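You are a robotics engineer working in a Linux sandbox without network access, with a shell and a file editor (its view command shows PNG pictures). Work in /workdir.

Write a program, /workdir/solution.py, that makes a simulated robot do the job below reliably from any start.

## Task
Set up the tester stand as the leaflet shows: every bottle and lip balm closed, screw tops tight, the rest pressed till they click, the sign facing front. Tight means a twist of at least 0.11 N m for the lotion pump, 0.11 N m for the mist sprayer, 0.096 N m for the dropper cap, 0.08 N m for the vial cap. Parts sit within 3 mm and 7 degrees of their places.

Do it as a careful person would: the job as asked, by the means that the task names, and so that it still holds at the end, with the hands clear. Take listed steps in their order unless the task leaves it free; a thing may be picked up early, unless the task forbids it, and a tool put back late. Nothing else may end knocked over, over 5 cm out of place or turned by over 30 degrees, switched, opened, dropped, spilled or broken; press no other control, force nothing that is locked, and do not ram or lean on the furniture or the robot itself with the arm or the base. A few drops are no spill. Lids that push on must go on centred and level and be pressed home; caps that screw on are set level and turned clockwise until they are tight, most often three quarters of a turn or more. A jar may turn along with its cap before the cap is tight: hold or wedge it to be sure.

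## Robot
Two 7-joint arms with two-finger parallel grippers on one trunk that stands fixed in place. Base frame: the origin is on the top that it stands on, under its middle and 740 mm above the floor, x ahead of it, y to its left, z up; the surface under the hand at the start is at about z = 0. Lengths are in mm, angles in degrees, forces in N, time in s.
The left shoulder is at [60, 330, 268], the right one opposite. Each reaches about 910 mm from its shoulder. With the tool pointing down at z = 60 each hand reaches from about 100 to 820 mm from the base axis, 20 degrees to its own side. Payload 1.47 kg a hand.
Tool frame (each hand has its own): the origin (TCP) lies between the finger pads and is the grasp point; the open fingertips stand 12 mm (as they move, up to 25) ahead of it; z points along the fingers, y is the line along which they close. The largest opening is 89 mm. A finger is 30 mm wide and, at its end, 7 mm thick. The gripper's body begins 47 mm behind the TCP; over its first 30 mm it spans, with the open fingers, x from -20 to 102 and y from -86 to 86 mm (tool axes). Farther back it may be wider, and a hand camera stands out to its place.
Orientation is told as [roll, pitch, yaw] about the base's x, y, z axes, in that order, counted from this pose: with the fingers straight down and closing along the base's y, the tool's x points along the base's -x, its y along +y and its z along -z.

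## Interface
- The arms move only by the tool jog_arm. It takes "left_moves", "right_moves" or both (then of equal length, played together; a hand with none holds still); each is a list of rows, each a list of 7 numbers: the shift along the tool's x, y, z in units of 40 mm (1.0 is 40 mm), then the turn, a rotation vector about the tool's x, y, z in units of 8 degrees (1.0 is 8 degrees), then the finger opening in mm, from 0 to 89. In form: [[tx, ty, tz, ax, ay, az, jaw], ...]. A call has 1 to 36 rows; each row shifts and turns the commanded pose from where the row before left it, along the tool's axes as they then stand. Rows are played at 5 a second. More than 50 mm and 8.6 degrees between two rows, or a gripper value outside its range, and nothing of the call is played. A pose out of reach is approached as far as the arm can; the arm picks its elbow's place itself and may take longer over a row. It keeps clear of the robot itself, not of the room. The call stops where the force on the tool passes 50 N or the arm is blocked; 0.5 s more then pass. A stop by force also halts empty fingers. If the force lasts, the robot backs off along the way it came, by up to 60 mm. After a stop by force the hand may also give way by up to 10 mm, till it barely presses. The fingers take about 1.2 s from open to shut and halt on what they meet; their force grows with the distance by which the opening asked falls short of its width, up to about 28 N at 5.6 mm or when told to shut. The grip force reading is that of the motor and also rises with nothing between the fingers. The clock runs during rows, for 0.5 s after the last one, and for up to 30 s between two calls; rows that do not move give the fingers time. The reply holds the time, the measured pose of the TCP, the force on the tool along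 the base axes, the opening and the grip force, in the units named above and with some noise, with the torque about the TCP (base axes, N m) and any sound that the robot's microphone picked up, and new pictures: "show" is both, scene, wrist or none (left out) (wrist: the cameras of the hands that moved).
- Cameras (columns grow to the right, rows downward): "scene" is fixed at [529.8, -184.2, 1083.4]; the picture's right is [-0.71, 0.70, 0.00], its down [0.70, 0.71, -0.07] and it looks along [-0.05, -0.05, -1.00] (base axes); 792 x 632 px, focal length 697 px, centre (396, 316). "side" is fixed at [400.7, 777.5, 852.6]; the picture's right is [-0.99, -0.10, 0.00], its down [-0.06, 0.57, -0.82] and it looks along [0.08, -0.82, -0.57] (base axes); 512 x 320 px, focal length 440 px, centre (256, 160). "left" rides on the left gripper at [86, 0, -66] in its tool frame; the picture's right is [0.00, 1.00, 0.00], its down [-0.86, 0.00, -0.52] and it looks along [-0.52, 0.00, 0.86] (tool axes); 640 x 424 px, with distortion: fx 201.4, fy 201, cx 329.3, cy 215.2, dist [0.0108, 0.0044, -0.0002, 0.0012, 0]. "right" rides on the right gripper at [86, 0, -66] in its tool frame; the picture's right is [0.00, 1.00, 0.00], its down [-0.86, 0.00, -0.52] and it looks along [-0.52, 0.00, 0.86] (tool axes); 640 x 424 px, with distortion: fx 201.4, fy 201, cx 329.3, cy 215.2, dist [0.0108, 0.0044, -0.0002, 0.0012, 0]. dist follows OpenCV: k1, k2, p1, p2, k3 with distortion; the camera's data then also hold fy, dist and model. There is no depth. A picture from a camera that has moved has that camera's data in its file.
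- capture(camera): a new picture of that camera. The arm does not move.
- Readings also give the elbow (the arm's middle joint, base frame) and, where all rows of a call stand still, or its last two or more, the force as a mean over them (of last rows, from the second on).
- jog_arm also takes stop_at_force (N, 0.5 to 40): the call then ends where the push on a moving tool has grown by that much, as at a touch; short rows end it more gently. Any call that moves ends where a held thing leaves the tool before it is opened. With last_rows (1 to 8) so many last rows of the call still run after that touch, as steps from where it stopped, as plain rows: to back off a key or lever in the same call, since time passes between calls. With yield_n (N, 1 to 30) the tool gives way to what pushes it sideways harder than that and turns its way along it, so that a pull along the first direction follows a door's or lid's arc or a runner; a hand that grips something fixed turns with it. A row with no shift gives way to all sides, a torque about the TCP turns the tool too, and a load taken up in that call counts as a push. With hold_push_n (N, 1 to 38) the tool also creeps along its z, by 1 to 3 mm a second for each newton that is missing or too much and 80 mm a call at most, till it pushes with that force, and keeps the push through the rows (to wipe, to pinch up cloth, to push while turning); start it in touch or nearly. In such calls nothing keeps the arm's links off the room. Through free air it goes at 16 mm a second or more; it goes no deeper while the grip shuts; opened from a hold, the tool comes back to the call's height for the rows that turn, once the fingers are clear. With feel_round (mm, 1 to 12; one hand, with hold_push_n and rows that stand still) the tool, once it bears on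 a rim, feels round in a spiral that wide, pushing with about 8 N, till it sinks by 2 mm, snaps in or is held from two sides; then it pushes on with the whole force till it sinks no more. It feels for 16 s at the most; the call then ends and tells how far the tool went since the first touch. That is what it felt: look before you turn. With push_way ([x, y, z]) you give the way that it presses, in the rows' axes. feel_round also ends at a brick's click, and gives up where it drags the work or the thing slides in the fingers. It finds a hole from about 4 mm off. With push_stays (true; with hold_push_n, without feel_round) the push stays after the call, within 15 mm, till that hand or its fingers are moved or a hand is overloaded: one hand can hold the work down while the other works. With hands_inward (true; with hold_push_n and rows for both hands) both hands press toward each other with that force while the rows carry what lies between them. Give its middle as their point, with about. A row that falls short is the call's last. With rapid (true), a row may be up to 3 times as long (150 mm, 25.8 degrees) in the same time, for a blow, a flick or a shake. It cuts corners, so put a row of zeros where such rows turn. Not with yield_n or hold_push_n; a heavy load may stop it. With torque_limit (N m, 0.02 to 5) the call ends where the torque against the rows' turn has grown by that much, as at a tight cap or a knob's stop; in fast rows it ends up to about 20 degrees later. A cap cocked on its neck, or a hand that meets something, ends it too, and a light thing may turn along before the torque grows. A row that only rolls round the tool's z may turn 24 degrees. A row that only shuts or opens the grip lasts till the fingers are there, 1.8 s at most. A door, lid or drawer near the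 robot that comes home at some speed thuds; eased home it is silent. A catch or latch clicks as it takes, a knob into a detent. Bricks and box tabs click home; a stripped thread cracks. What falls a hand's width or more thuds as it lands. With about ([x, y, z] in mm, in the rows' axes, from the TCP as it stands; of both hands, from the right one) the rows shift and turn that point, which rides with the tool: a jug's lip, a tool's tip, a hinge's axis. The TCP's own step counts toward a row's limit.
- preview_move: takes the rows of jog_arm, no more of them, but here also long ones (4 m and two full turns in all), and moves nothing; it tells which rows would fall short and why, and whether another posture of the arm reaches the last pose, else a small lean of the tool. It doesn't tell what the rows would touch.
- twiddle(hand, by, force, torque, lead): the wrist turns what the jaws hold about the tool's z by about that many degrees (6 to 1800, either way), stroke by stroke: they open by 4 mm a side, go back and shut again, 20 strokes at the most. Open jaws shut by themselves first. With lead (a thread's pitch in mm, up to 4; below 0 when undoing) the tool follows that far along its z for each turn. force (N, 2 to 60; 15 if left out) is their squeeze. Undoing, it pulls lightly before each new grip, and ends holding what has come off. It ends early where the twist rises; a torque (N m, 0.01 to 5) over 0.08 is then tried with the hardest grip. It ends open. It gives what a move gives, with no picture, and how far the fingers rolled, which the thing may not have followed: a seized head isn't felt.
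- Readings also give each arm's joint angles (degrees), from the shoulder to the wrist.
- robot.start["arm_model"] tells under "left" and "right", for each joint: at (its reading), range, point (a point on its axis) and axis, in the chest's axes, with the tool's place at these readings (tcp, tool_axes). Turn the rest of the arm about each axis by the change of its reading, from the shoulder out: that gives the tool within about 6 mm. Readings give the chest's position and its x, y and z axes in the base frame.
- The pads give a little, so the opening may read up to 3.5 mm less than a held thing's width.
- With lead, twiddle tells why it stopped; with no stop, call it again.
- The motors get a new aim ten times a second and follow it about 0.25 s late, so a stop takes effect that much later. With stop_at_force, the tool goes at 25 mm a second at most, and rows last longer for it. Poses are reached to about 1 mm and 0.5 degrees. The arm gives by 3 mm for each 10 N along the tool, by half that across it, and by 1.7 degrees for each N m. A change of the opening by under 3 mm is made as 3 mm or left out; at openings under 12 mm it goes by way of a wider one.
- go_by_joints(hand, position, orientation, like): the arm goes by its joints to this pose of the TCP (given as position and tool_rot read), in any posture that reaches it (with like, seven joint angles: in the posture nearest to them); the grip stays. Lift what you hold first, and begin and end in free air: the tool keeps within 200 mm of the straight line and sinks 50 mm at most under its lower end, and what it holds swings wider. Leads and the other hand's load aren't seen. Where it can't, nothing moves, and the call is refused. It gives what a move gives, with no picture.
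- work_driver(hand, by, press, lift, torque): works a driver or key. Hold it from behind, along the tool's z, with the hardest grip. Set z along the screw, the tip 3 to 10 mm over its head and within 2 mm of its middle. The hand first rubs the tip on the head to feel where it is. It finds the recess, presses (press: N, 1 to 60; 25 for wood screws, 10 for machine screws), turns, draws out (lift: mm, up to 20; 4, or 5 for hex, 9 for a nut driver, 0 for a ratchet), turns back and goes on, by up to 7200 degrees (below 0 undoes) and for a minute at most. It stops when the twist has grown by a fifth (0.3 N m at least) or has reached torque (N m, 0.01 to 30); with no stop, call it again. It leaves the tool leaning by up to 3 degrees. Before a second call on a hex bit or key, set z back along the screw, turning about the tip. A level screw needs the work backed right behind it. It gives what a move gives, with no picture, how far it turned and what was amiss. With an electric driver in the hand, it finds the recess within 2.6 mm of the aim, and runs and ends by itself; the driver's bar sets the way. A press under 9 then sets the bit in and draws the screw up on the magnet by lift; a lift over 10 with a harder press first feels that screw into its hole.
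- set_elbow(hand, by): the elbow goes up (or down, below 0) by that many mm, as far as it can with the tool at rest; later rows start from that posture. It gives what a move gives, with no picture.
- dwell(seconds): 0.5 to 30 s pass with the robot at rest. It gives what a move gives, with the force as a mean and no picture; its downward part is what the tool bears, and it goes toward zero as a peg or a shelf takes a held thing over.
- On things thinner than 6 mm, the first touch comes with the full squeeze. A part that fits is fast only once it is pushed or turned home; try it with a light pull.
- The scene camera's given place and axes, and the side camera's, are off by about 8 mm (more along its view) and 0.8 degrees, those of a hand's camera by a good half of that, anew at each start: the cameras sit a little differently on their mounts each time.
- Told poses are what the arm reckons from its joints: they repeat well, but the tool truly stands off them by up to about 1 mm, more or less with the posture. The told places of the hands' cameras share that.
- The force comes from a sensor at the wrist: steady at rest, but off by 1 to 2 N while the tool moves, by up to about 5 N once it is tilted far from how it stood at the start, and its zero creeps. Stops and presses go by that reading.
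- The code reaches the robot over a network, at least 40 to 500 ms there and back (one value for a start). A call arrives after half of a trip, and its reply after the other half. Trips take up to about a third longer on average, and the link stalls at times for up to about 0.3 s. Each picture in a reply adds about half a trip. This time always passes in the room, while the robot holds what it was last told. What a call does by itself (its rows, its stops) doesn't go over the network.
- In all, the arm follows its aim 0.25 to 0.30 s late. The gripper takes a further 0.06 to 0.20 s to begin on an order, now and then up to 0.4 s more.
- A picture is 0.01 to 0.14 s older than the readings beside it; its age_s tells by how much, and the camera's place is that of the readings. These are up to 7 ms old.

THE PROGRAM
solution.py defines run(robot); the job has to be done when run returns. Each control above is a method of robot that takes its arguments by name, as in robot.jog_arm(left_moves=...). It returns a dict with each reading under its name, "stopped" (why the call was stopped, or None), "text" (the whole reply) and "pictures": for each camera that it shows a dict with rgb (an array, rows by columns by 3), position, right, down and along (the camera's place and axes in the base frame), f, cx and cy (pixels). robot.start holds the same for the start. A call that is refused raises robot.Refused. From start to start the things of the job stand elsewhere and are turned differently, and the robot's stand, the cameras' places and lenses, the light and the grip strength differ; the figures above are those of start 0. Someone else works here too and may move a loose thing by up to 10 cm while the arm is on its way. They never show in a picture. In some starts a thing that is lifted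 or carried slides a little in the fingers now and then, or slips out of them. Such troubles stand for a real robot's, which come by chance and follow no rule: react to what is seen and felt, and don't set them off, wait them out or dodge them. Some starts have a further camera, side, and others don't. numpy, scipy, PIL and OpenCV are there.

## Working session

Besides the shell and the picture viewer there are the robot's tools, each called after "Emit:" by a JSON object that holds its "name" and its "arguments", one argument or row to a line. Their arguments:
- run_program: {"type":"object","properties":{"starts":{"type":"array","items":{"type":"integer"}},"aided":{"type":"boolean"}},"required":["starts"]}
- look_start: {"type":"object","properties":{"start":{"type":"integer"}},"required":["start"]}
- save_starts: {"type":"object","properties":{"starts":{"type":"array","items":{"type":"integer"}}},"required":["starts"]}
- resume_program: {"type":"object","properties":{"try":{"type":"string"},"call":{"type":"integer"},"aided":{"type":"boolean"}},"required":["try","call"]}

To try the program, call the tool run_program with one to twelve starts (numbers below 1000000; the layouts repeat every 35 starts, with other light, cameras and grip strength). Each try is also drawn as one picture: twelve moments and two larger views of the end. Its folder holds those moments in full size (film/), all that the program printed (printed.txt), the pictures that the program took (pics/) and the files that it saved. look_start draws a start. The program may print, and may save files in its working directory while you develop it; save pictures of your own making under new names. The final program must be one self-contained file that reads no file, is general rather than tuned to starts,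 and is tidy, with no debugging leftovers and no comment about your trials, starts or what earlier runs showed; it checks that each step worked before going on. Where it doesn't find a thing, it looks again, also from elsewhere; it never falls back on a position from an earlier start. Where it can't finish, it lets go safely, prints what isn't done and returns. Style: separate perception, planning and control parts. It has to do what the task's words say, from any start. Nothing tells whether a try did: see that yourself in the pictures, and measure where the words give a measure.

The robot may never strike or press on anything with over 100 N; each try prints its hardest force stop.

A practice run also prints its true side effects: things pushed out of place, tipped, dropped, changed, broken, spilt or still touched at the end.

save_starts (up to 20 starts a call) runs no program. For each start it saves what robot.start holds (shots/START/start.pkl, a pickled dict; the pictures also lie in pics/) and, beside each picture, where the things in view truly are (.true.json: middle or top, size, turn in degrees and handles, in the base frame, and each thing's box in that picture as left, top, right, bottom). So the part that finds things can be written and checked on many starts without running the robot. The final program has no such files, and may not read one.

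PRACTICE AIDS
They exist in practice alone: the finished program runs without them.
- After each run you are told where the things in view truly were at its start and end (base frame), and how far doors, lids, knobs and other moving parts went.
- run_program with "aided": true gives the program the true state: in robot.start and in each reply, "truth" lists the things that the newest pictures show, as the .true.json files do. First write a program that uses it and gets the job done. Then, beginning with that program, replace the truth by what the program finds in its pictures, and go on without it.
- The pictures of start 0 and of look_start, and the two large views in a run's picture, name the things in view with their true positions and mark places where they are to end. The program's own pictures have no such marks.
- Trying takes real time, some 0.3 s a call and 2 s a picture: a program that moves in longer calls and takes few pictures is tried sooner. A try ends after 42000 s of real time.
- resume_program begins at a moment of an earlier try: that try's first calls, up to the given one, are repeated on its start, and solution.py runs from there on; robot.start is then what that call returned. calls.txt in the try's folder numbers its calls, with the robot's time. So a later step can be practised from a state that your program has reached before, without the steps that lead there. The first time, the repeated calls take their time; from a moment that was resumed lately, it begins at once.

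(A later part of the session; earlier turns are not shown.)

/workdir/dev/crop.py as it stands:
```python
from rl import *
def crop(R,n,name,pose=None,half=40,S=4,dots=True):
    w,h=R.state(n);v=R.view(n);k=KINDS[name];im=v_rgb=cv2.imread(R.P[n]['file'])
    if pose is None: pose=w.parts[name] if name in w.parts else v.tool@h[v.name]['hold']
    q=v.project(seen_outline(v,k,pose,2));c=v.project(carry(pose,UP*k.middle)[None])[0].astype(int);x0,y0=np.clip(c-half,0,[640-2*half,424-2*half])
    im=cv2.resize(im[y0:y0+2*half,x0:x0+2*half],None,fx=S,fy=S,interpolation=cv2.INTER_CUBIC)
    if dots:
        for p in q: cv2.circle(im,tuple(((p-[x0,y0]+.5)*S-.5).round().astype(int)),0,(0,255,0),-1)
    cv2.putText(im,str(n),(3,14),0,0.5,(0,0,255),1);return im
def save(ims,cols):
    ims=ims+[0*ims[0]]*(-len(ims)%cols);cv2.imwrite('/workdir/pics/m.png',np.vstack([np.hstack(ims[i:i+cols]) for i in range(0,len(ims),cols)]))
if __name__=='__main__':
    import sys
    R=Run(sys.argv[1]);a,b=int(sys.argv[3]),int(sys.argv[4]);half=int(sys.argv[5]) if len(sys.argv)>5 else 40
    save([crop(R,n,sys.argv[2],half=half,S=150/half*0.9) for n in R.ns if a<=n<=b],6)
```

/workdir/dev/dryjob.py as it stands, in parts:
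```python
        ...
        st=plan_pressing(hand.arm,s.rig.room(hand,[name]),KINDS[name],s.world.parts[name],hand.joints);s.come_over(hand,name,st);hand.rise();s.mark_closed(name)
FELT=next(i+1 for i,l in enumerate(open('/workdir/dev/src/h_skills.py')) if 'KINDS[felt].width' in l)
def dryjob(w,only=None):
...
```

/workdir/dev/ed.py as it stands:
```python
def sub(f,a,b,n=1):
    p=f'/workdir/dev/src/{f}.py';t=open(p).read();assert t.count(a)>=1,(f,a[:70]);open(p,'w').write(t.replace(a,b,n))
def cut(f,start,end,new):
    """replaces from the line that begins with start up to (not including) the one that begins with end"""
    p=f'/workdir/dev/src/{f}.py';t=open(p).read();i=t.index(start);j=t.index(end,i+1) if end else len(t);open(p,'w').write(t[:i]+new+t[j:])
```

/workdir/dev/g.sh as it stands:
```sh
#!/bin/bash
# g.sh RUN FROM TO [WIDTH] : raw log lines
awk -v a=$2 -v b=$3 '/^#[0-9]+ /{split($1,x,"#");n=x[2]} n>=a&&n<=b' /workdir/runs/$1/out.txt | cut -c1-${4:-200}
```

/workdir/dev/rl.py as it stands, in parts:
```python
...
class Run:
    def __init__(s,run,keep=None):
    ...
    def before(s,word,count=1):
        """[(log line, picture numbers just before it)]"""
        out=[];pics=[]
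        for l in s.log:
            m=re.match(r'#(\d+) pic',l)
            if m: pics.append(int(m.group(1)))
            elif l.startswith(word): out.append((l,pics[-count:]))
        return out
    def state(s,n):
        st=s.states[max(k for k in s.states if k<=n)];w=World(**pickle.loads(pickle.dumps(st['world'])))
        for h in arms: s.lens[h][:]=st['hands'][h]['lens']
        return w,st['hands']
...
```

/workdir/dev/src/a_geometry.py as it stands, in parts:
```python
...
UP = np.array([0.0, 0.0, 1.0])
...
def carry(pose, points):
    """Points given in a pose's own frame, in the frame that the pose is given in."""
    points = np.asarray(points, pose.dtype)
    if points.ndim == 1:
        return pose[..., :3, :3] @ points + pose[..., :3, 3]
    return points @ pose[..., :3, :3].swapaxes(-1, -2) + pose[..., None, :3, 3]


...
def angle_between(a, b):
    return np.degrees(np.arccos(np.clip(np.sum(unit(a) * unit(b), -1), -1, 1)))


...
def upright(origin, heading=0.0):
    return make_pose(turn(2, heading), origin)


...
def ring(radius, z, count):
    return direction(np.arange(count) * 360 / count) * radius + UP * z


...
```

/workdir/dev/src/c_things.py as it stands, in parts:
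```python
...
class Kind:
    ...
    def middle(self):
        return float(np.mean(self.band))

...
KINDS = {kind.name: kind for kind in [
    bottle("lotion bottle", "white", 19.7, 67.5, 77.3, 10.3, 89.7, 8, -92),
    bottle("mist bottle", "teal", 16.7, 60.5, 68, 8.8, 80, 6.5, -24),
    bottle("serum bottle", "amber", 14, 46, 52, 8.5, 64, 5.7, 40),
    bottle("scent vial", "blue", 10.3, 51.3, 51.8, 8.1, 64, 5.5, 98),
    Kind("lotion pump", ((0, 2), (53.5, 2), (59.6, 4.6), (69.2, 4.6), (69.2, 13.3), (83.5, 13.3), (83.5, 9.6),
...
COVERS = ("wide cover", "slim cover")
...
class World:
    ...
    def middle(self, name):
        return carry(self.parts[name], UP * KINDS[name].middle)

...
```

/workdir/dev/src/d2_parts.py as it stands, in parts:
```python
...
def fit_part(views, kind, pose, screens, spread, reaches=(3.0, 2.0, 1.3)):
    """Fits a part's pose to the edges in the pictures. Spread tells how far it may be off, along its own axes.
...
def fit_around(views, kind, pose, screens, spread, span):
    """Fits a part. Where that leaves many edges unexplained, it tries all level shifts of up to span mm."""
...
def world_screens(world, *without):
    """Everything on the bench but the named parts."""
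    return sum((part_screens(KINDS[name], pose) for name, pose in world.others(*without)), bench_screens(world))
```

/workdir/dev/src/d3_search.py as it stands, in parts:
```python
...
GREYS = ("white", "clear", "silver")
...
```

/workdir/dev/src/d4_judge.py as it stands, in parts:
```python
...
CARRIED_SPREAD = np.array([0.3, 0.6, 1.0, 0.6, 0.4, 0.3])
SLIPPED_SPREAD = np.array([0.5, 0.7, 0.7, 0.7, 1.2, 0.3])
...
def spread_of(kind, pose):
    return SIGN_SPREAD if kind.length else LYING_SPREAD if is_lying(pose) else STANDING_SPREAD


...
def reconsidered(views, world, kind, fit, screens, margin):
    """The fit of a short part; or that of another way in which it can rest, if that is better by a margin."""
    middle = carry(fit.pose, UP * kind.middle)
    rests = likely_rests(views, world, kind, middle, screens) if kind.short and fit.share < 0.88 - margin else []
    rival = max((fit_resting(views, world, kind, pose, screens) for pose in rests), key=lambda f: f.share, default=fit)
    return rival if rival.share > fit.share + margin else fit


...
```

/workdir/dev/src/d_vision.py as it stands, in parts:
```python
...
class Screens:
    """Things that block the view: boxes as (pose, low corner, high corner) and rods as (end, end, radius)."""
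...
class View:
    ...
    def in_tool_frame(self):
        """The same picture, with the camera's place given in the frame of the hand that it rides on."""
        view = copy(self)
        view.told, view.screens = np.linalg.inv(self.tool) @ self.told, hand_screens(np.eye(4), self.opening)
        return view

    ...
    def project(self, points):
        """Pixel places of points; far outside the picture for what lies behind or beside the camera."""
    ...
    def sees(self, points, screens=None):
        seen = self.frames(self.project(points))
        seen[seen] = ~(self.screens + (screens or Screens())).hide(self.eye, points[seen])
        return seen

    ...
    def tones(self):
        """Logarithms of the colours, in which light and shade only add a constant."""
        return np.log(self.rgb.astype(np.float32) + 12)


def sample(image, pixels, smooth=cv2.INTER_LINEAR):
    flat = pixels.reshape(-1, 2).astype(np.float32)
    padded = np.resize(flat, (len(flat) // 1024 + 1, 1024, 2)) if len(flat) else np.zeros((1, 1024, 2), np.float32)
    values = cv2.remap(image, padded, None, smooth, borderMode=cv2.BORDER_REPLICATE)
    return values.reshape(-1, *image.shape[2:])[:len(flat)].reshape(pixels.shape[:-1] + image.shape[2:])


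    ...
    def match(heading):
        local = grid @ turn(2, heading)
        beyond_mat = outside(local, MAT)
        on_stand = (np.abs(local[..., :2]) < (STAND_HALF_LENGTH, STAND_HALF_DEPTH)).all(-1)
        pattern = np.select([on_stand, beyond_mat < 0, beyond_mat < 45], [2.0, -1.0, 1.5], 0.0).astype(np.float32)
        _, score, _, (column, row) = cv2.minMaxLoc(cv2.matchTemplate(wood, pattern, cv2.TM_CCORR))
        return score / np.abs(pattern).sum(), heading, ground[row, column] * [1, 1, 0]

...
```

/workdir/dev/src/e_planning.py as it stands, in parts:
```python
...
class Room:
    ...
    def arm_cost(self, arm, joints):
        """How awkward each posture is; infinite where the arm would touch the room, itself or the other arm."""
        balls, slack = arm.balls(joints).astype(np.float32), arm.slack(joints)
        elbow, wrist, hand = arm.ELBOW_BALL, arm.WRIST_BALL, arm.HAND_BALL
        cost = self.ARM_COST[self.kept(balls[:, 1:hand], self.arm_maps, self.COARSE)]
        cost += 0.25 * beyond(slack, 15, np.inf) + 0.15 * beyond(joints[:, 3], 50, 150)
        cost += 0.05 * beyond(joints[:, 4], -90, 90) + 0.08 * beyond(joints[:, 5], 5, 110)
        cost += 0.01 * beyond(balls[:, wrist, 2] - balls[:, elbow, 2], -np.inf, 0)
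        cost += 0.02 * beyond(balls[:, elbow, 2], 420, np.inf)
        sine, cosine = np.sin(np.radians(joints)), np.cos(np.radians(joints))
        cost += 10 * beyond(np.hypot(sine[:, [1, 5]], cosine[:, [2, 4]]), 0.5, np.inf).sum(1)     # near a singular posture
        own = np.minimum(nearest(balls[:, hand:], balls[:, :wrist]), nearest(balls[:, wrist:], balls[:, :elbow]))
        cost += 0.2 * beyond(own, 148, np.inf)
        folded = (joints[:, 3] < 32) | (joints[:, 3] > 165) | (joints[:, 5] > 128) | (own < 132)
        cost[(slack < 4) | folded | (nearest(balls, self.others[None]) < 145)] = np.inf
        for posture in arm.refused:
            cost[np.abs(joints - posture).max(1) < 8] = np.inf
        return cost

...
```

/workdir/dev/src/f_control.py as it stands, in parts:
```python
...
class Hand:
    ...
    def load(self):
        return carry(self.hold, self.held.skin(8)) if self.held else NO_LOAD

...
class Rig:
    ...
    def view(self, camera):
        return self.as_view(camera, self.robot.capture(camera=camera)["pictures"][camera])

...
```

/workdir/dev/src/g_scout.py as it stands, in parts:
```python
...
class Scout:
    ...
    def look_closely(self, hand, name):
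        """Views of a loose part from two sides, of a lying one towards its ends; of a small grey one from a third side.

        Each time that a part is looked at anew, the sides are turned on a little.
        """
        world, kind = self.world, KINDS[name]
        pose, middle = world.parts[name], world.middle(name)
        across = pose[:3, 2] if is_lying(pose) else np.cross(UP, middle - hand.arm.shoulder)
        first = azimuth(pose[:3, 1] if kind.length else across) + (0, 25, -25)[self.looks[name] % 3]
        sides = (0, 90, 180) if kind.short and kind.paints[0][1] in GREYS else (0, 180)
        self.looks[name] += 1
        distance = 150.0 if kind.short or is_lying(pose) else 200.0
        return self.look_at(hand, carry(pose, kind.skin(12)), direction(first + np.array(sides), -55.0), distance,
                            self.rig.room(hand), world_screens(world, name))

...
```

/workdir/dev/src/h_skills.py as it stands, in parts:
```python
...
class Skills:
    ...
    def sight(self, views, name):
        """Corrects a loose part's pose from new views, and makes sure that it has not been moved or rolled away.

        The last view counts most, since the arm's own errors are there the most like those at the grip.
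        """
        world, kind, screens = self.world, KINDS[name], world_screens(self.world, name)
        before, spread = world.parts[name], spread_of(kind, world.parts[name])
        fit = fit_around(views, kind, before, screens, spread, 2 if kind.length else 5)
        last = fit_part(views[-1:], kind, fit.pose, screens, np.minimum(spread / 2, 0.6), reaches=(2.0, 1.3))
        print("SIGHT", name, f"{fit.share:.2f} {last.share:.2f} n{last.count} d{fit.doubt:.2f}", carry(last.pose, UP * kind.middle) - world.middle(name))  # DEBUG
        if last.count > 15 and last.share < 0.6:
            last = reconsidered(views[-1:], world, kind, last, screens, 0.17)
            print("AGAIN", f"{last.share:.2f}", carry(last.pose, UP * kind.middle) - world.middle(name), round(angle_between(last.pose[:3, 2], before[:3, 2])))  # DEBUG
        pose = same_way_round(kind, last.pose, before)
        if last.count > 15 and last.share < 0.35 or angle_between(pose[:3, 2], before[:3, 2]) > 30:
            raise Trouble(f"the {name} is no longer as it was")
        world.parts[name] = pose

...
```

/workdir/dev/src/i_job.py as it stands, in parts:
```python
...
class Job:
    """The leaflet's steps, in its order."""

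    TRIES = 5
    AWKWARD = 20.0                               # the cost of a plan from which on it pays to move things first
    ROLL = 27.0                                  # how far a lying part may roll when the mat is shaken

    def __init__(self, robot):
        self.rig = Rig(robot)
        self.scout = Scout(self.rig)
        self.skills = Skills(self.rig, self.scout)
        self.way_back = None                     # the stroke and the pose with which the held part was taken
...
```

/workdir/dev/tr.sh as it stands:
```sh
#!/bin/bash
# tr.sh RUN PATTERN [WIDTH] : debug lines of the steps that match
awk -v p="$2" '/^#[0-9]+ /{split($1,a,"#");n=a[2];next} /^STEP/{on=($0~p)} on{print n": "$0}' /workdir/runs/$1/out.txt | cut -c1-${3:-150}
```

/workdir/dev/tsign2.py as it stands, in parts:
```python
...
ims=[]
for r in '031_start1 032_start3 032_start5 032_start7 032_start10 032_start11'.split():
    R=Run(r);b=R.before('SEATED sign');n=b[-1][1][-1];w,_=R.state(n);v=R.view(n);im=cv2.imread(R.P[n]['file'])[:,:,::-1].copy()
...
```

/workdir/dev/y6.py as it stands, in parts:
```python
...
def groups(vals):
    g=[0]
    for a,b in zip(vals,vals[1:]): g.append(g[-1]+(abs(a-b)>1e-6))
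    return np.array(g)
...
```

```bash
cd /workdir/dev; cat > tcap2.py <<'E'
from crop import *
R=Run('033_start10');name='pink cap';k=KINDS[name];ims=[]
for n in (928,919,962,964):
    w,h=R.state(928);v=R.view(n);sc=world_screens(w,name);p=w.parts[name]
    for pose in (p,upright(np.r_[w.middle(name)[:2],0])):
        f=fit_around([v],k,pose,sc,spread_of(k,pose),5);print(n,round(f.share,2),round(f.near,2),f.count,carry(np.linalg.inv(w.stand)@f.pose,UP*8.5))
        ims.append(crop(R,n,name,f.pose,half=25,S=6.5))
save(ims,4)
E
python tcap2.py
```

```text
928 0.67 0.96 70 [ 373.8 -122.5    9.1]
928 0.54 0.86 69 [ 372.8 -122.4    8.7]
919 0.64 0.89 94 [ 371.8 -120.8    9. ]
919 0.59 0.8 70 [ 372.2 -120.8    8.7]
962 0.58 0.79 67 [ 372.9 -122.3    9. ]
962 0.69 0.78 67 [ 373.4 -122.4    8.7]
964 0.76 0.85 71 [ 373.5 -122.4    9.1]
964 0.69 0.91 74 [ 373.2 -122.2    8.7]
```

View /workdir/pics/m.png

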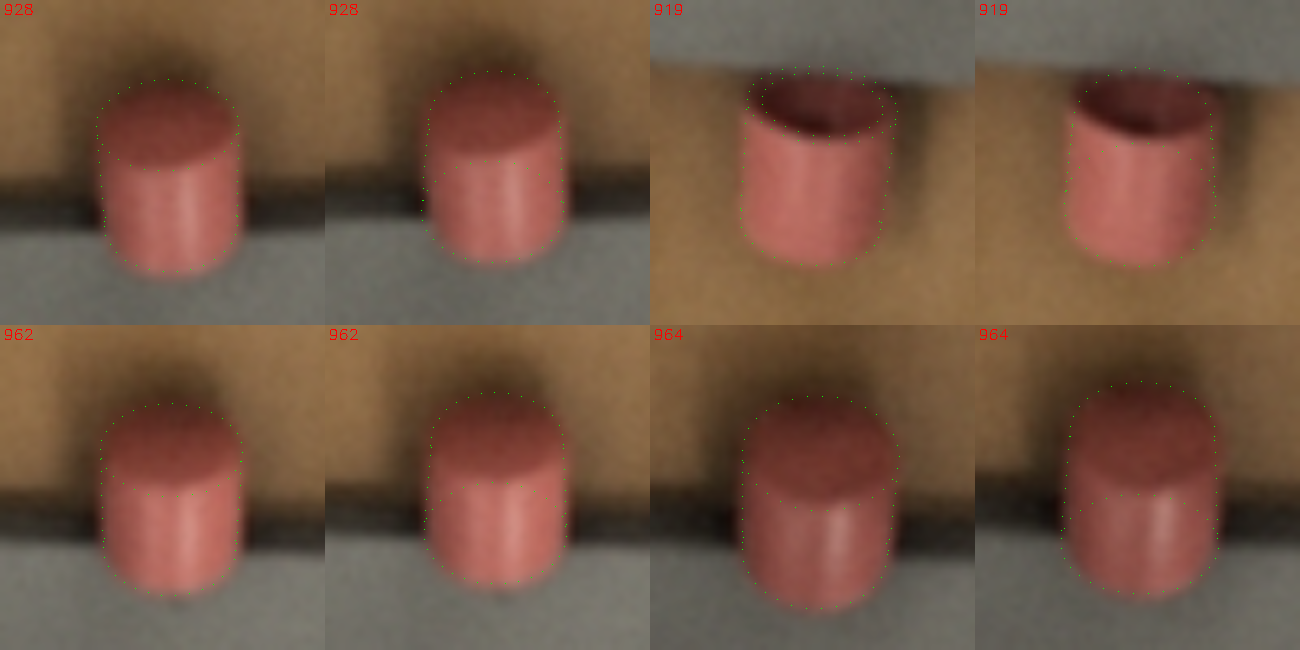

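```bash
cd /workdir/dev; python - <<'E'
from rl import *
import glob
for d in sorted(glob.glob('/workdir/runs/03[23]_*')):
    r=d.split('/')[-1];R=Run(r+'' if r!='033_start1' else r) if False else None
    R=Run.__new__(Run);Run.__init__(R,r)
    for l,ns in R.before('SIGHT'):
        name,a,b,c=re.match(r'SIGHT (\D+) ([\d.]+) ([\d.]+) n(\d+)',l).groups();k=KINDS[name]
        if float(b)<0.6 and int(c)>15 and k.short:
            w,_=R.state(ns[0]);V=[R.view(ns[0])];sc=world_screens(w,name);p=w.parts[name];f=fit_around(V,k,p,sc,spread_of(k,p),5);g=reconsidered(V,w,k,f,sc,0.17)
            if g is not f: print(r,name,ns[0],b,f'{f.share:.2f}/{f.near:.2f}>{g.share:.2f}/{g.near:.2f} turn {angle_between(p[:3,2],g.pose[:3,2]):.0f}')
E
./tr.sh 033_start19 "purple cap" 130 | grep -v "HOLD\|WAYUP" | head -20;  ./tr.sh 033_start15 "." 130 | grep -B6 -A3 "no free way" | head -50
```

```text
032_start10 roller insert 395 0.43 0.46/0.67>0.79/0.90 turn 22
032_start10 roller insert 397 0.48 0.47/0.55>0.82/0.93 turn 22
032_start12 purple cap 998 0.49 0.50/0.67>0.82/0.98 turn 92
032_start12 purple cap 1000 0.40 0.40/0.61>0.76/0.87 turn 90
032_start12 purple cap 1049 0.40 0.40/0.58>0.92/1.00 turn 90
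032_start12 purple cap 1051 0.42 0.45/0.57>0.82/0.93 turn 90
032_start9 roller insert 427 0.42 0.42/0.58>0.77/0.88 turn 148
033_start10 pink cap 940 0.55 0.57/0.70>0.80/0.85 turn 20
033_start10 pink cap 953 0.47 0.57/0.78>0.78/0.90 turn 90
033_start19 purple cap 985 0.56 0.51/0.57>0.98/1.00 turn 88
033_start20 wide cover 542 0.48 0.67/0.84>0.85/0.96 turn 179
972: STEP purple cap
978: LOCATE purple cap set() [375.  108.    8.7] [ 1.2 -1.8 -0. ] h-132 t90
978: PLAN purple cap 22.6 right span17 [ 6.  -8.5 19. ] (-177, 0, 35, 10.8) (-315, 0, 35, 1.2)
985: SIGHT purple cap 0.51 0.56 n52 d0.71 [ 0.4  0.  -0. ]
985: AGAIN 0.98 [ 1.9  0.2 -0. ] 88
985: Trouble: the purple cap is no longer as it was.
985: STEP purple cap
995: LOCATE purple cap set() [376.  106.9   8.6] [ 0.1  1.5 -0.1] h137 t90
995: PLAN purple cap 21.1 right span17 [15.5  0.  20.5] (-178, 0, 35, 9.9) (0, 0, 35, 1.2)
1000: SIGHT purple cap 0.91 0.91 n90 d0.46 [0. 0. 0.]
1002: SIGHT purple cap 0.87 0.82 n108 d0.45 [ 0.1 -0.1  0.1]
1025: LOCATE purple cap set() [316.5 -64.   16.5] [ 0.3 -0.2 -0.3] h-45 t90
1025: PLAN purple cap 7.9 right span17 [-18.5   0.   21.3] (-180, -5, 35, 0.6) (-195, 85, 35, 2.8)
1028: SIGHT purple cap 0.84 0.84 n67 d0.53 [-0.  -0.5  0. ]
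1030: SIGHT purple cap 0.86 0.89 n76 d0.53 [0.  0.2 0.1]
1042: SEATED purple tube 0.85 n135 d0.41 [-0.6 -0.2 -0. ] [ 90.3 -43.5  15.9]
1045: INSERT purple cap gap -0.5 foot 63.1 [ 1.4 -0.8]
1048: SEATED purple cap 0.78 n92 d0.45 [ 0.5 -0.2 -0. ] [ 89.8 -43.8  63.8]
1054: SEATED purple cap 0.88 n84 d0.50 [-0.4 -0.   0. ] [ 90.1 -43.5  63.8]
1061: PRESS purple cap first 0.6 last -0.7 top 79.8 1
516: SEATED wide cover 0.94 n200 d0.49 [-0.2  0.1 -0. ] [-92.2  16.7 128.3]
520: SEATED wide cover 0.90 n170 d0.47 [-0.5 -0.3  0.1] [-92.1  17.3 128.3]
527: PRESS wide cover first 0.3 last -0.8 top 154.2 1
528: STEP slim cover
540: LOCATE slim cover set() [315.6 221.   10.8] [1.  0.9 0. ] h131 t90
540: PLAN slim cover 21.8 right span34 [ -4.7 -11.6  23.6] (-244, 50, 52, 11.6) (30, 50, 52, 0.7)
553: Trouble: the right arm finds no free way.
553: STEP slim cover
564: LOCATE slim cover set() [314.9 220.7  10.7] [ 0.7 -0.3 -0.1] h132 t90
564: PLAN slim cover 18.7 right span34 [ -4.6 -11.6  23.5] (-243, 50, 46, 8.3) (30, 50, 52, 0.7)
571: Trouble: the right arm finds no free way.
571: STEP slim cover
579: LOCATE slim cover set() [314.9 220.8  10.7] [-0.1 -0.  -0. ] h132 t90
579: PLAN slim cover 18.7 right span34 [ -1.2 -11.6  26.1] (-243, 45, 52, 6.0) (30, 45, 52, 0.7)
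588: Trouble: the right arm finds no free way.
588: STEP slim cover
600: LOCATE slim cover set() [315.1 220.8  10.7] [-0.2  0.2  0.1] h132 t90
600: PLAN slim cover 26.0 right span27 [-13.5 -13.4  23.3] (-273, 45, 45, 11.3) (0, 45, 45, 0.5)
```

```bash
cd /workdir/dev; python - <<'E'
from ed import *
sub('h_skills','if last.count > 15 and last.share < 0.6:','if last.count > 15 and last.near < 0.73:')
sub('g_scout','''        sides = (0, 90, 180) if kind.short and kind.paints[0][1] in GREYS else (0, 180)''','''        sides = (0, 90, 180) if kind.short else (0, 180)''')
sub('g_scout','of a small grey one from a third side','of a short one from a third side')
E
./g.sh 033_start15 538 556 125; ./g.sh 033_start15 564 572 125; ./tr.sh 033_start15 "slim" 130 | tail -22 | grep -v "HOLD\|SIGHT"; sed -n 330,420p src/e_planning.py
```

```text
#538 pic right
#539 887s R go_by_j dq5 q[-58,-22,114,143,10,84,161]  p[173.3,-201.0,80.7] r[0,55,60] F[0.5,-1.0,-0.2] M[0.080,0.020,-0.110] 
#540 pic right
LOCATE slim cover set() [315.6 221.   10.8] [1.  0.9 0. ] h131 t90
PLAN slim cover 21.8 right span34 [ -4.7 -11.6  23.6] (-244, 50, 52, 11.6) (30, 50, 52, 0.7)
#541 918s R jog1  p[173.5,-201.1,80.6] r[0,55,60] F[0.5,-1.0,-0.4] M[0.060,0.030,-0.110] w52.0 g0 
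#542 920s R go_by_j dq0 q[-15,-33,64,137,1,90,108]  p[250.0,-179.9,208.5] r[20,36,115] F[0.4,-0.8,0.1] M[0.100,0.010,-0.050] 
#543 922s R go_by_j dq0 q[2,-38,45,135,-2,92,87]  p[255.8,-175.1,274.5] r[20,26,133] F[0.8,-1.0,0.3] M[0.150,0.070,-0.050] w5
#544 923s R go_by_j dq1 q[0,-10,51,148,-24,108,77]  p[213.0,-318.9,217.6] r[76,9,164] F[0.9,-1.0,-0.1] M[0.030,0.000,-0.150] 
#545 925s R go_by_j dq1 q[48,-25,4,151,-30,105,-1]  p[236.9,-313.5,233.8] r[38,-49,-140] F[0.7,-1.1,0.2] M[0.130,0.030,-0.090
#546 928s R go_by_j dq3 q[94,-39,-43,154,-34,100,-81]  p[227.5,-276.1,171.5] r[-40,-10,-20] F[0.7,-1.2,0.4] M[0.180,0.060,-0.
#547 go_by_joints REFUSED it found no way there; nothing moved {'hand': 'right', 'position': [140.18167044814362, -258.350176
#548 929s R go_by_j dq3 q[120,-45,-68,156,-37,98,-123]  p[184.2,-255.5,114.5] r[-30,32,24] F[0.7,-0.5,0.3] M[0.090,0.040,-0.0
#549 go_by_joints REFUSED it found no way there; nothing moved {'hand': 'right', 'position': [140.18167044814362, -258.350176
#550 931s R go_by_j dq2 q[136,-50,-83,156,-39,98,-143]  p[149.0,-256.1,86.0] r[-7,48,60] F[0.8,-0.6,0.3] M[0.110,0.050,-0.110
#551 go_by_joints REFUSED it found no way there; nothing moved {'hand': 'right', 'position': [140.18167044814362, -258.350176
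#552 932s R jog2  p[148.9,-256.4,115.8] r[-7,48,60] F[0.6,-0.9,-0.1] M[0.090,0.040,-0.090] w52.0 g0 
#553 934s R jog2  p[149.7,-255.8,145.8] r[-7,48,60] F[1.0,-0.8,-0.2] M[0.060,0.070,-0.130] w52.0 g0 
Trouble: the right arm finds no free way.
STEP slim cover
#554 938s R jog1  p[149.7,-256.0,145.5] r[-8,48,60] F[1.1,-0.8,0.0] M[0.070,0.070,-0.130] w56.0 g0 
#555 940s R go_by_j dq2 q[134,-46,-83,149,-35,105,-137]  p[185.3,-263.8,119.8] r[-24,50,38] F[0.5,-0.6,0.1] M[0.080,0.000,-0.
#556 941s R go_by_j dq3 q[130,-39,-67,161,-33,85,-133]  p[134.6,-225.9,84.6] r[-20,34,46] F[1.1,-0.6,-0.1] M[0.080,0.100,-0.1
#564 pic right
LOCATE slim cover set() [314.9 220.7  10.7] [ 0.7 -0.3 -0.1] h132 t90
PLAN slim cover 18.7 right span34 [ -4.6 -11.6  23.5] (-243, 50, 46, 8.3) (30, 50, 52, 0.7)
#565 980s R jog1  p[149.7,-217.0,50.2] r[0,43,75] F[0.7,-0.7,0.3] M[0.110,0.040,-0.080] w46.1 g0 
#566 981s R jog1  p[149.7,-217.0,65.8] r[0,43,75] F[1.1,-0.4,-0.1] M[0.050,0.090,-0.110] w46.1 g0 
#567 go_by_joints REFUSED it found no way there; nothing moved {'hand': 'right', 'position': [140.7526011092163, -258.6228477
#568 go_by_joints REFUSED it found no way there; nothing moved {'hand': 'right', 'position': [140.7526011092163, -258.6228477
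#569 go_by_joints REFUSED it found no way there; nothing moved {'hand': 'right', 'position': [141.45749900210674, -256.625064
#570 982s R jog2  p[149.5,-217.1,110.7] r[0,43,75] F[0.6,-0.9,0.3] M[0.130,0.030,-0.090] w46.1 g0 
#571 985s R jog2  p[149.6,-217.2,155.3] r[0,43,75] F[1.1,-0.4,0.1] M[0.070,0.100,-0.120] w46.1 g0 
Trouble: the right arm finds no free way.
STEP slim cover
#572 988s R jog1  p[149.7,-217.2,155.3] r[0,43,75] F[1.2,-0.4,0.1] M[0.050,0.100,-0.130] w56.0 g0 
649: WAYUP -0.083414316
649: Trouble: the slim cover is held upside down.
656: STEP slim cover
663: LOCATE slim cover set() [-173.  -140.8   18.2] [ 4.2 -0.1  1.8] h179 t90
663: PLAN slim cover 6.7 right span22 [-20.9   0.   21.6] (44, -5, 40, 1.2) (-245, 85, 40, 3.3)
683: WAYUP 0.39688373
683: SEATED mist sprayer 0.85 n259 d0.42 [ 0.8 -0.8 -0. ] [-22.9  16.6  43.5]
686: INSERT slim cover gap -0.5 foot 118.0 [-0.1 -0.3]
689: SEATED slim cover 0.82 n164 d0.44 [ 0.  -0.2  0. ] [-23.1  16.7 118.6]
694: SEATED slim cover 0.90 n149 d0.48 [-0.5 -1.  -0.1] [-23.4  17.7 118.5]
702: PRESS slim cover first 0.0 last -1.3 top 144.0 1
CANTS = (0.0, 12.0, -12.0, 24.0, -24.0)          # by how much the jaws may be out of level, about a lying part's axis


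@dataclass
class Transfer:
    """How one hand takes a part and sets it down."""

    hold: np.ndarray                             # the part's pose in the tool frame
    span: float                                  # its width between the fingers
    pick: Stroke
    place: Stroke
    cost: float


def holding(lean, foot):
    """A part's pose in the tool frame; lean is the tool's tilt while the part is upright."""
    return make_pose(tool_axes(0.0, lean).swapaxes(-1, -2), foot)


@lru_cache(maxsize=None)
def grip_table(kind):
    """All grips on a part's band: lean, the foot's place in the tool frame, and a cost for a short or skewed hold."""
    lean, across, behind = (a.ravel() for a in np.meshgrid(np.arange(-175.0, 181, 5), np.arange(-15.0, 16, 1.5),
                                                           np.arange(-3.0, 30, 1.5)))
    tip, axis = fingertip(kind.width), holding(lean, np.zeros(3))[:, :3, 2]
    foot = np.c_[across, 0 * across, tip - behind] - axis * kind.middle
    levels = steps(*kind.band, 1.0)
    line = foot[:, None] + axis[:, None] * levels[:, None]
    inside = np.minimum(PAD_HALF_WIDTH - np.abs(line[..., 0]), np.minimum(tip - line[..., 2],
                                                                          line[..., 2] - tip + PAD_LENGTH))
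    contact = np.clip(inside / 4, 0, 1).sum(1) / min(len(levels), 18)
    cost = 12 * np.clip(1 - contact, 0, 1) ** 1.5 + 0.04 * np.abs(across) + 0.02 * np.abs(behind - 12)
    stouter = kind.skin(2.0)[kind.skin(2.0)[:, 1] > kind.width / 2 + 0.5]
    x, _, z = carry(holding(lean, foot), stouter[::len(stouter) // 150 + 1]).transpose(2, 0, 1)
    good = (contact > 0.3) & ((np.abs(x) > PAD_HALF_WIDTH + 2) | (z > tip + 2)).all(1)
    return lean[good], foot[good], cost[good]


def ways_to_face(kind, pose):
    """The headings from which level jaws can close on a part, each with how far the part leans that way."""
    slant = angle_between(pose[:3, 2], UP)
    if kind.length:
        return azimuth(pose[:3, 0]) + np.array([0.0, 180.0]), np.zeros(2)
    if slant < 8 or slant > 172:
        return np.arange(0.0, 360, 10), np.full(36, 180.0 * (slant > 90))
    return azimuth(pose[:3, 2]) + np.array([0.0, 180.0]), np.array([slant, -slant])


def tool_at(kind, pose, lean, foot, heading, slant):
    """The tool pose that holds a part, which is at pose, with the given grip."""
    axes = tool_axes(heading, lean - slant)
    middle = kind.middle
    in_tool = foot + holding(lean, foot)[..., :3, 2] * middle
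    return make_pose(axes, carry(pose, UP * middle) - (axes @ in_tool[..., None])[..., 0])


def pad_bottom(poses, opening):
    """The height of the finger pads' lowest point."""
    x, y, z = PAD_HALF_WIDTH - PAD_CORNER, opening / 2 + 6, fingertip(opening) - PAD_CORNER
    corners = [(i * x, j * y, z - back) for i in (-1, 1) for j in (-1, 1) for back in (0, 36)]
    return carry(poses, corners)[..., 2].min(-1) - PAD_CORNER


def usable_grips(kind, stations, variety):
    """The few best grips for each lean that keep the fingers above the given heights at each (pose, height)."""
    lean, foot, cost = grip_table(kind)
    for pose, lowest in stations:
        fits = np.full(len(lean), np.inf)
        for slant in set(ways_to_face(kind, pose)[1]):
            tilt = wrap(lean - slant)
            spare = pad_bottom(tool_at(kind, pose, lean, foot, 0.0, slant), kind.width) - lowest
            able = (tilt >= TILT_RANGE[0]) & (tilt <= TILT_RANGE[1]) & (spare >= 0)
            fits = np.where(able, np.minimum(fits, 0.02 * np.abs(tilt) + 0.5 * np.clip(2 - spare, 0, 2)), fits)
        lean, foot, cost = (a[np.isfinite(fits)] for a in (lean, foot, cost + fits))
    chosen = []
    for value in np.unique(lean):
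        left = np.flatnonzero(lean == value)
        for _ in range(variety):
            if len(left):
                chosen.append(left[cost[left].argmin()])
                left = left[np.linalg.norm(foot[left] - foot[chosen[-1]], axis=1) > 5]
    return [(lean[i], foot[i], cost[i]) for i in sorted(chosen, key=lambda i: cost[i])]


def hand_options(room, kind, pose, lean, foot):
    """(cost, tool pose, opening) for each free way to have this grip on a part at pose, the best first."""
    key = kind, pose.tobytes(), lean, foot.tobytes()
    if key in room.options:
        return room.options[key]
    heading, slant = ways_to_face(kind, pose)
    tilt = wrap(lean - slant)
```

```bash
cd /workdir/dev; python - <<'E'
from ed import *
sub('e_planning','''            cost[np.abs(joints - posture).max(1) < 8] = np.inf
''','''            likeness = np.abs(joints - posture).max(1)
            cost += np.where(likeness < 8, np.inf, 12.0 * (likeness < 25))
''')
sub('i_job','TRIES = 5','TRIES = 8')
E
for d in ../runs/032_* ../runs/033_*; do r=$(basename $d); echo "$r $(./tr.sh $r 'STEP slim' 130 | grep 'LOCATE slim\|WAYUP' | awk '/LOCATE/{printf "%s/%s ",$(NF-1),$NF} /WAYUP/{printf "[%.2f] ",$3}') | $(./tr.sh $r 'STEP wide' 130 | grep 'LOCATE wide\|WAYUP' | awk '/LOCATE/{printf "%s ",$NF} /WAYUP/{printf "[%.2f] ",$3}')"; done
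```

```text
032_start0 h-177/t90 [-0.06] h179/t91 [0.33]  | t0 [0.38] 
032_start10 h134/t90 [0.31]  | t0 [0.23] 
032_start11 h-137/t90 [0.38]  | t0 [0.30] 
032_start12 h76/t90 [0.36]  | t0 [0.39] 
032_start3 h87/t90 [-0.05] h-178/t90 [0.45]  | t0 [0.36] 
032_start5 h-119/t89 [-0.13] h-179/t91 [0.56]  | t0 [0.34] 
032_start6 h54/t90 [-0.10] h-178/t91 [0.52]  | t0 [0.39] 
032_start7 h-22/t91 h-61/t90 [-0.16] h-179/t90 [0.53]  | t0 [0.51] 
032_start9 h-89/t0 h-96/t90 [-0.04] h-135/t90 [0.38]  | t0 [0.34] 
033_start0 h-176/t90 h-180/t90 [-0.09] h-180/t90 [0.50]  | t0 [0.36] 
033_start10 h-47/t90 [-0.18] h-180/t90 [0.33]  | t0 [0.22] 
033_start14 h129/t90 [-0.08] h-179/t90 [0.32]  | t0 [0.22] 
033_start15 h131/t90 h132/t90 h132/t90 h132/t90 h45/t90 [-0.08] h179/t90 [0.40]  | t0 [0.26] 
033_start16 h-55/t69 [-0.28] h-88/t90 [0.42]  | t0 [0.08] 
033_start17 h161/t90 [-0.07] h-110/t0 [-0.13] h-54/t180 h2/t90 [0.42]  | t0 [0.17] 
033_start18 h-4/t90 [0.42]  | t0 [0.31] 
033_start19 h42/t90 [-0.03] h180/t90 [0.33]  | t0 [0.00] 
033_start20 h53/t90 h167/t90 [0.51]  | t90 t90 [-0.19] t90 [0.41] 
033_start21 h120/t91 [-0.12] h-134/t90 [0.31]  | t0 [0.35] 
```

```bash
cd /workdir/dev; cat > tway.py <<'E'
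from crop import *
import glob
def cases():
    for d in sorted(glob.glob('/workdir/runs/03[123]_*')):
        r=d.split('/')[-1];R=Run(r) if r not in('031_start1','032_start1') else Run(r+'')
        if R.dir!=d: R.dir=d
        for l,ns in R.before('WAYUP',2):
            w,h=R.state(ns[-1]);name=h['right']['held']
            if name in COVERS: yield r,R,ns,name,float(l.split()[1]),w,h
if __name__=='__main__':
    ims=[];want={('033_start19','wide cover'),('033_start16','wide cover'),('033_start19','slim cover'),('032_start9','slim cover'),('033_start20','wide cover'),('033_start17','slim cover')}
    for r,R,ns,name,val,w,h in cases():
        if (r,name) in want:
            for n in ns:
                im=crop(R,n,name,half=36,S=3,dots=False);cv2.putText(im,f'{r[4:]} {name[:4]} {val:.2f}',(3,210),0,0.45,(0,255,255),1);ims.append(im)
    save(ims,6)
E
python tway.py
```

```text
(no output)
```

View /workdir/pics/m.png

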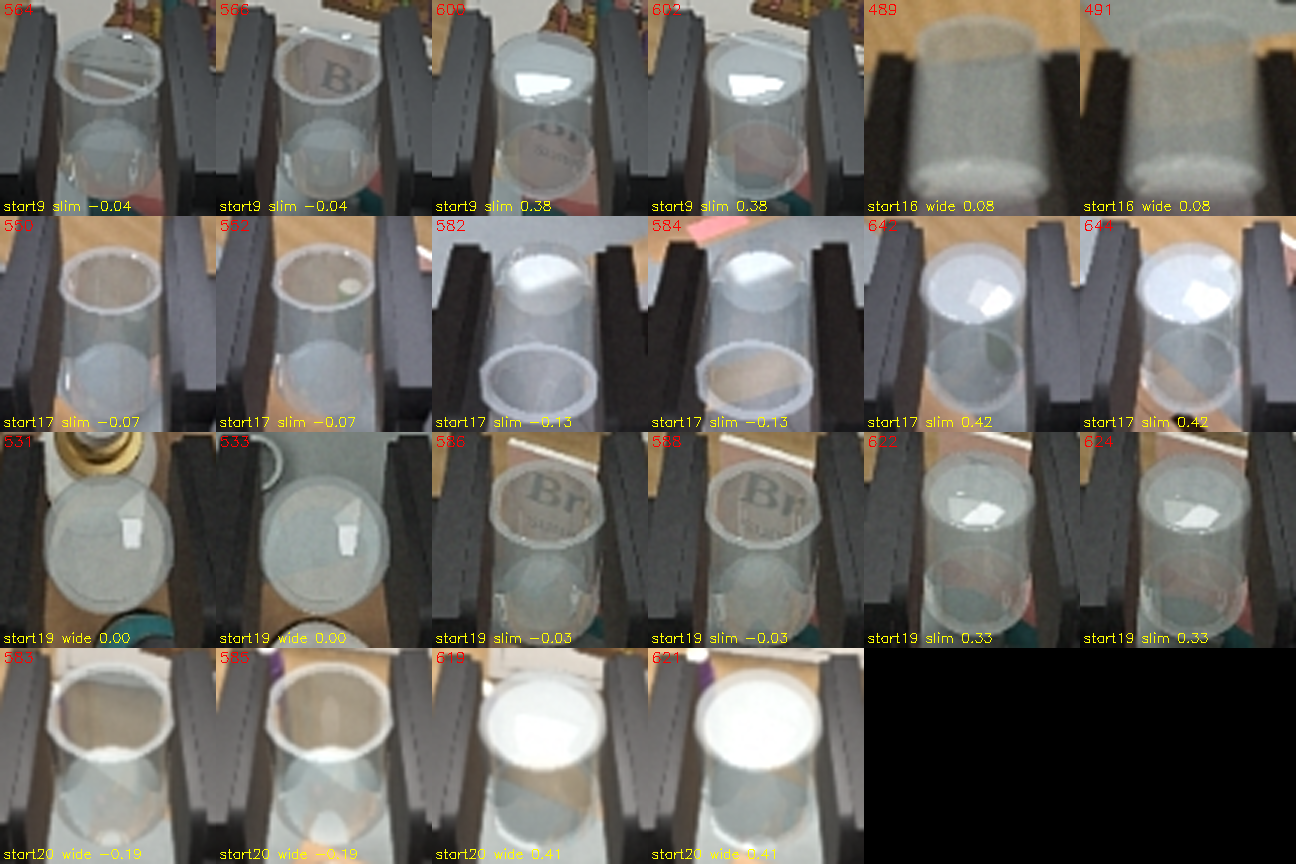

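```bash
cd /workdir/dev; cat > tway2.py <<'E'
from tway import *
def parts(views,kind,pose,screens=None):
    out=[]
    for view in views:
        g=view.tones()[...,1];row={}
        for key,level,sign in (('top',kind.height,1),('foot',0.,-1)):
            R_=kind.width/2
            disc=carry(pose,np.vstack([ring(s*R_,level,16) for s in (.3,.55,.72)]))
            rims=carry(pose,np.array([ring(R_-d,level,32) for d in (0.2,0.7,1.2)]));inner=carry(pose,ring(R_-3,level,32))
            sd=view.sees(disc,screens);sr=view.sees(rims[1],screens)&view.sees(inner,screens)
            row[key]=np.median(sample(g,view.project(disc[sd]))) if sd.sum()>12 else np.nan
            row[key+'rim']=np.median(sample(g,view.project(rims[:,sr])).max(0)-sample(g,view.project(inner[sr]))) if sr.sum()>10 else np.nan
            row[key+'ang']=angle_between(view.eye-carry(pose,UP*level),sign*pose[:3,2])
        out.append(row)
    return out
if __name__=='__main__':
  H=[];L=[]
  for r,R,ns,name,val,w,h in cases():
    k=KINDS[name];vs=[R.view(n).in_tool_frame() for n in ns]
    hold=fit_part(vs,k,h['right']['hold'],Screens(),CARRIED_SPREAD).pose
    p=parts(vs,k,hold);m=lambda key:np.nanmean([x[key] for x in p])
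    H.append((val,f'{r[2:]:10s} {name[:4]} {val:5.2f} rim {m("toprim"):5.2f} footrim {m("footrim"):5.2f} ang {m("topang"):.0f}'))
    loc=[x for x in R.before('LOCATE '+name,3) if x[1][-1]<ns[0]][-1]
    if int(loc[0].split('t')[-1])in range(80,100):
        w2,_=R.state(loc[1][-1]+3);pics=[n for n in loc[1] if loc[1][-1]-n<10]
        if name in w2.parts: L.append((r,name,val,pics,w2.parts[name]))
  for v,l in sorted(H)[:19]+sorted(H)[19::4]: print(l)
  pickle.dump(L,open('lyingcovers.pkl','wb'))
E
python tway2.py 2>&1 | grep -v Warn | grep -v "np.nanmean"
```

```text
1_start1   slim -0.47 rim  0.22 footrim -0.36 ang 34
3_start16  slim -0.28 rim  0.19 footrim -0.19 ang 24
3_start20  wide -0.19 rim  0.24 footrim -0.01 ang 40
3_start10  slim -0.18 rim  0.10 footrim -0.25 ang 36
2_start7   slim -0.16 rim  0.31 footrim -0.10 ang 46
2_start5   slim -0.13 rim  0.22 footrim -0.09 ang 41
3_start17  slim -0.13 rim  0.11 footrim -0.08 ang 53
3_start21  slim -0.12 rim  0.13 footrim -0.08 ang 49
1_start5   slim -0.11 rim  0.25 footrim -0.09 ang 41
2_start6   slim -0.10 rim  0.22 footrim -0.10 ang 46
3_start0   slim -0.09 rim  0.24 footrim -0.07 ang 45
1_start3   slim -0.08 rim  0.17 footrim -0.12 ang 48
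3_start15  slim -0.08 rim  0.23 footrim -0.07 ang 45
3_start14  slim -0.08 rim  0.20 footrim -0.08 ang 44
3_start17  slim -0.07 rim  0.16 footrim -0.02 ang 51
1_start8   slim -0.06 rim  0.15 footrim -0.09 ang 46
2_start0   slim -0.06 rim  0.13 footrim  0.01 ang 54
1_start0   slim -0.06 rim  0.12 footrim  0.01 ang 53
2_start3   slim -0.05 rim  0.22 footrim -0.10 ang 50
2_start9   slim -0.04 rim  0.23 footrim -0.06 ang 46
3_start17  wide  0.17 rim -0.03 footrim  0.06 ang 60
1_start2   wide  0.26 rim -0.03 footrim  0.05 ang 49
1_start1   wide  0.29 rim -0.05 footrim  0.04 ang 52
1_start13  wide  0.31 rim -0.05 footrim  0.02 ang 53
3_start14  slim  0.32 rim -0.08 footrim  0.12 ang 45
2_start5   wide  0.34 rim -0.04 footrim  0.10 ang 50
2_start12  slim  0.36 rim -0.09 footrim  0.10 ang 46
1_start3   wide  0.37 rim -0.11 footrim  0.13 ang 31
2_start6   wide  0.39 rim -0.03 footrim  0.16 ang 51
3_start15  slim  0.40 rim -0.07 footrim  0.27 ang 40
3_start17  slim  0.42 rim -0.04 footrim  0.16 ang 44
1_start8   slim  0.43 rim -0.20 footrim  0.06 ang 44
2_start3   slim  0.45 rim -0.06 footrim  0.17 ang 47
2_start6   slim  0.52 rim -0.06 footrim  0.20 ang 37
```

```bash
cd /workdir/dev; cat > tway3.py <<'E'
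from tway2 import *
import warnings;warnings.simplefilter('ignore')
ims=[]
for r,name,val,pics,pose in pickle.load(open('lyingcovers.pkl','rb')):
    R=Run(r);w,h=R.state(pics[-1]);k=KINDS[name];vs=[R.view(n) for n in pics];sc=world_screens(w,name)
    p=[parts([v],k,fit_part([v],k,pose,sc,SLIPPED_SPREAD,(2.,1.3)).pose,sc)[0] for v in vs]
    o,c=('foot','top') if val>0 else ('top','foot')
    near=lambda e:np.nanmean([x[e+'rim'] for x in p if x[e+'ang']<75]);al=lambda e:np.nanmean([x[e+'rim'] for x in p])
    print(r[2:],name[:4],'ok ' if val>0 else 'BAD',f'near {near(o):.2f}-{near(c):.2f} all {al(o)-al(c):.2f} disc {np.nanmean([x[c]-x[o] for x in p]):.2f}',end=' | ' if len(ims)%2==0 else '\n');ims.append(0)
for r,R,ns,name,val,w,h in cases():
    if -0.04<val<0.25:
        k=KINDS[name];vs=[R.view(n).in_tool_frame() for n in ns];hold=fit_part(vs,k,h['right']['hold'],Screens(),CARRIED_SPREAD).pose
        p=parts(vs,k,hold);m=lambda key:np.nanmean([x[key] for x in p]);print(f'{r[2:]:10s} {name[:4]} {val:5.2f} rim {m("toprim"):5.2f} footrim {m("footrim"):5.2f} ang {m("topang"):.0f}')
E
python tway3.py
```

```text
1_start0 slim BAD near nan-nan all -0.03 disc -0.11 | 1_start0 slim ok  near -0.06--0.02 all -0.04 disc -0.10
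1_start1 slim BAD near -0.05--0.01 all -0.01 disc -0.06 | 1_start1 slim ok  near -0.07--0.02 all -0.04 disc -0.11
1_start13 slim ok  near -0.08--0.02 all -0.03 disc -0.10 | 1_start3 slim BAD near -0.10--0.02 all -0.01 disc 0.01
1_start3 slim ok  near -0.09--0.02 all -0.05 disc -0.12 | 1_start5 slim BAD near -0.05-0.01 all -0.03 disc -0.11
1_start5 slim ok  near -0.06--0.01 all -0.04 disc -0.11 | 1_start8 slim BAD near -0.06-0.01 all -0.03 disc -0.16
1_start8 slim ok  near -0.04-0.00 all -0.02 disc -0.09 | 2_start0 slim BAD near nan-nan all -0.02 disc -0.12
2_start0 slim ok  near -0.09--0.03 all -0.04 disc -0.11 | 2_start10 slim ok  near -0.04--0.02 all -0.01 disc -0.11
2_start11 slim ok  near -0.03-nan all -0.01 disc -0.04 | 2_start12 slim ok  near -0.07--0.02 all -0.00 disc -0.06
2_start3 slim BAD near -0.11-0.00 all -0.07 disc -0.08 | 2_start3 slim ok  near -0.12--0.03 all -0.07 disc -0.12
2_start5 slim BAD near -0.05-0.01 all -0.04 disc -0.10 | 2_start5 slim ok  near -0.12--0.03 all -0.06 disc -0.14
2_start6 slim BAD near -0.09--0.02 all -0.03 disc -0.02 | 2_start6 slim ok  near -0.09--0.03 all -0.03 disc -0.11
2_start7 slim BAD near -0.04--0.03 all -0.00 disc -0.10 | 2_start7 slim ok  near -0.11--0.03 all -0.01 disc -0.09
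2_start9 slim BAD near nan-0.02 all -0.00 disc 0.02 | 2_start9 slim ok  near -0.07-0.01 all -0.02 disc -0.05
3_start0 slim BAD near -0.07--0.01 all -0.01 disc -0.07 | 3_start0 slim ok  near -0.09--0.01 all -0.03 disc -0.05
3_start10 slim BAD near -0.05--0.03 all 0.00 disc -0.05 | 3_start10 slim ok  near -0.05-0.00 all -0.01 disc -0.14
3_start14 slim BAD near -0.06-0.01 all -0.02 disc -0.01 | 3_start14 slim ok  near -0.05--0.02 all -0.02 disc -0.12
3_start15 slim BAD near -0.07-0.01 all -0.04 disc -0.07 | 3_start15 slim ok  near -0.10-0.01 all -0.03 disc -0.09
3_start16 slim ok  near -0.05--0.05 all -0.02 disc -0.05 | 3_start17 slim BAD near nan--0.06 all -0.00 disc -0.10
3_start17 slim ok  near -0.03--0.03 all 0.01 disc -0.10 | 3_start18 slim ok  near -0.09--0.02 all -0.04 disc -0.09
3_start19 slim BAD near nan-nan all -0.05 disc -0.14 | 3_start19 slim ok  near -0.07--0.01 all -0.02 disc -0.13
3_start20 wide BAD near -0.07-nan all -0.03 disc -0.07 | 3_start20 wide ok  near -0.07--0.04 all -0.01 disc -0.02
3_start20 slim ok  near -0.04-0.03 all -0.06 disc -0.17 | 3_start21 slim BAD near nan-nan all -0.02 disc -0.02
3_start21 slim ok  near -0.09--0.01 all -0.05 disc -0.11 | 2_start10  wide  0.23 rim -0.07 footrim  0.04 ang 51
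2_start9   slim -0.04 rim  0.23 footrim -0.06 ang 46
3_start10  wide  0.22 rim -0.07 footrim  0.02 ang 51
3_start14  wide  0.22 rim -0.02 footrim  0.06 ang 54
3_start16  wide  0.08 rim -0.08 footrim  0.03 ang 71
3_start17  wide  0.17 rim -0.03 footrim  0.06 ang 60
3_start19  wide  0.00 rim -0.08 footrim  0.00 ang 6
3_start19  slim -0.03 rim  0.15 footrim -0.07 ang 43
```

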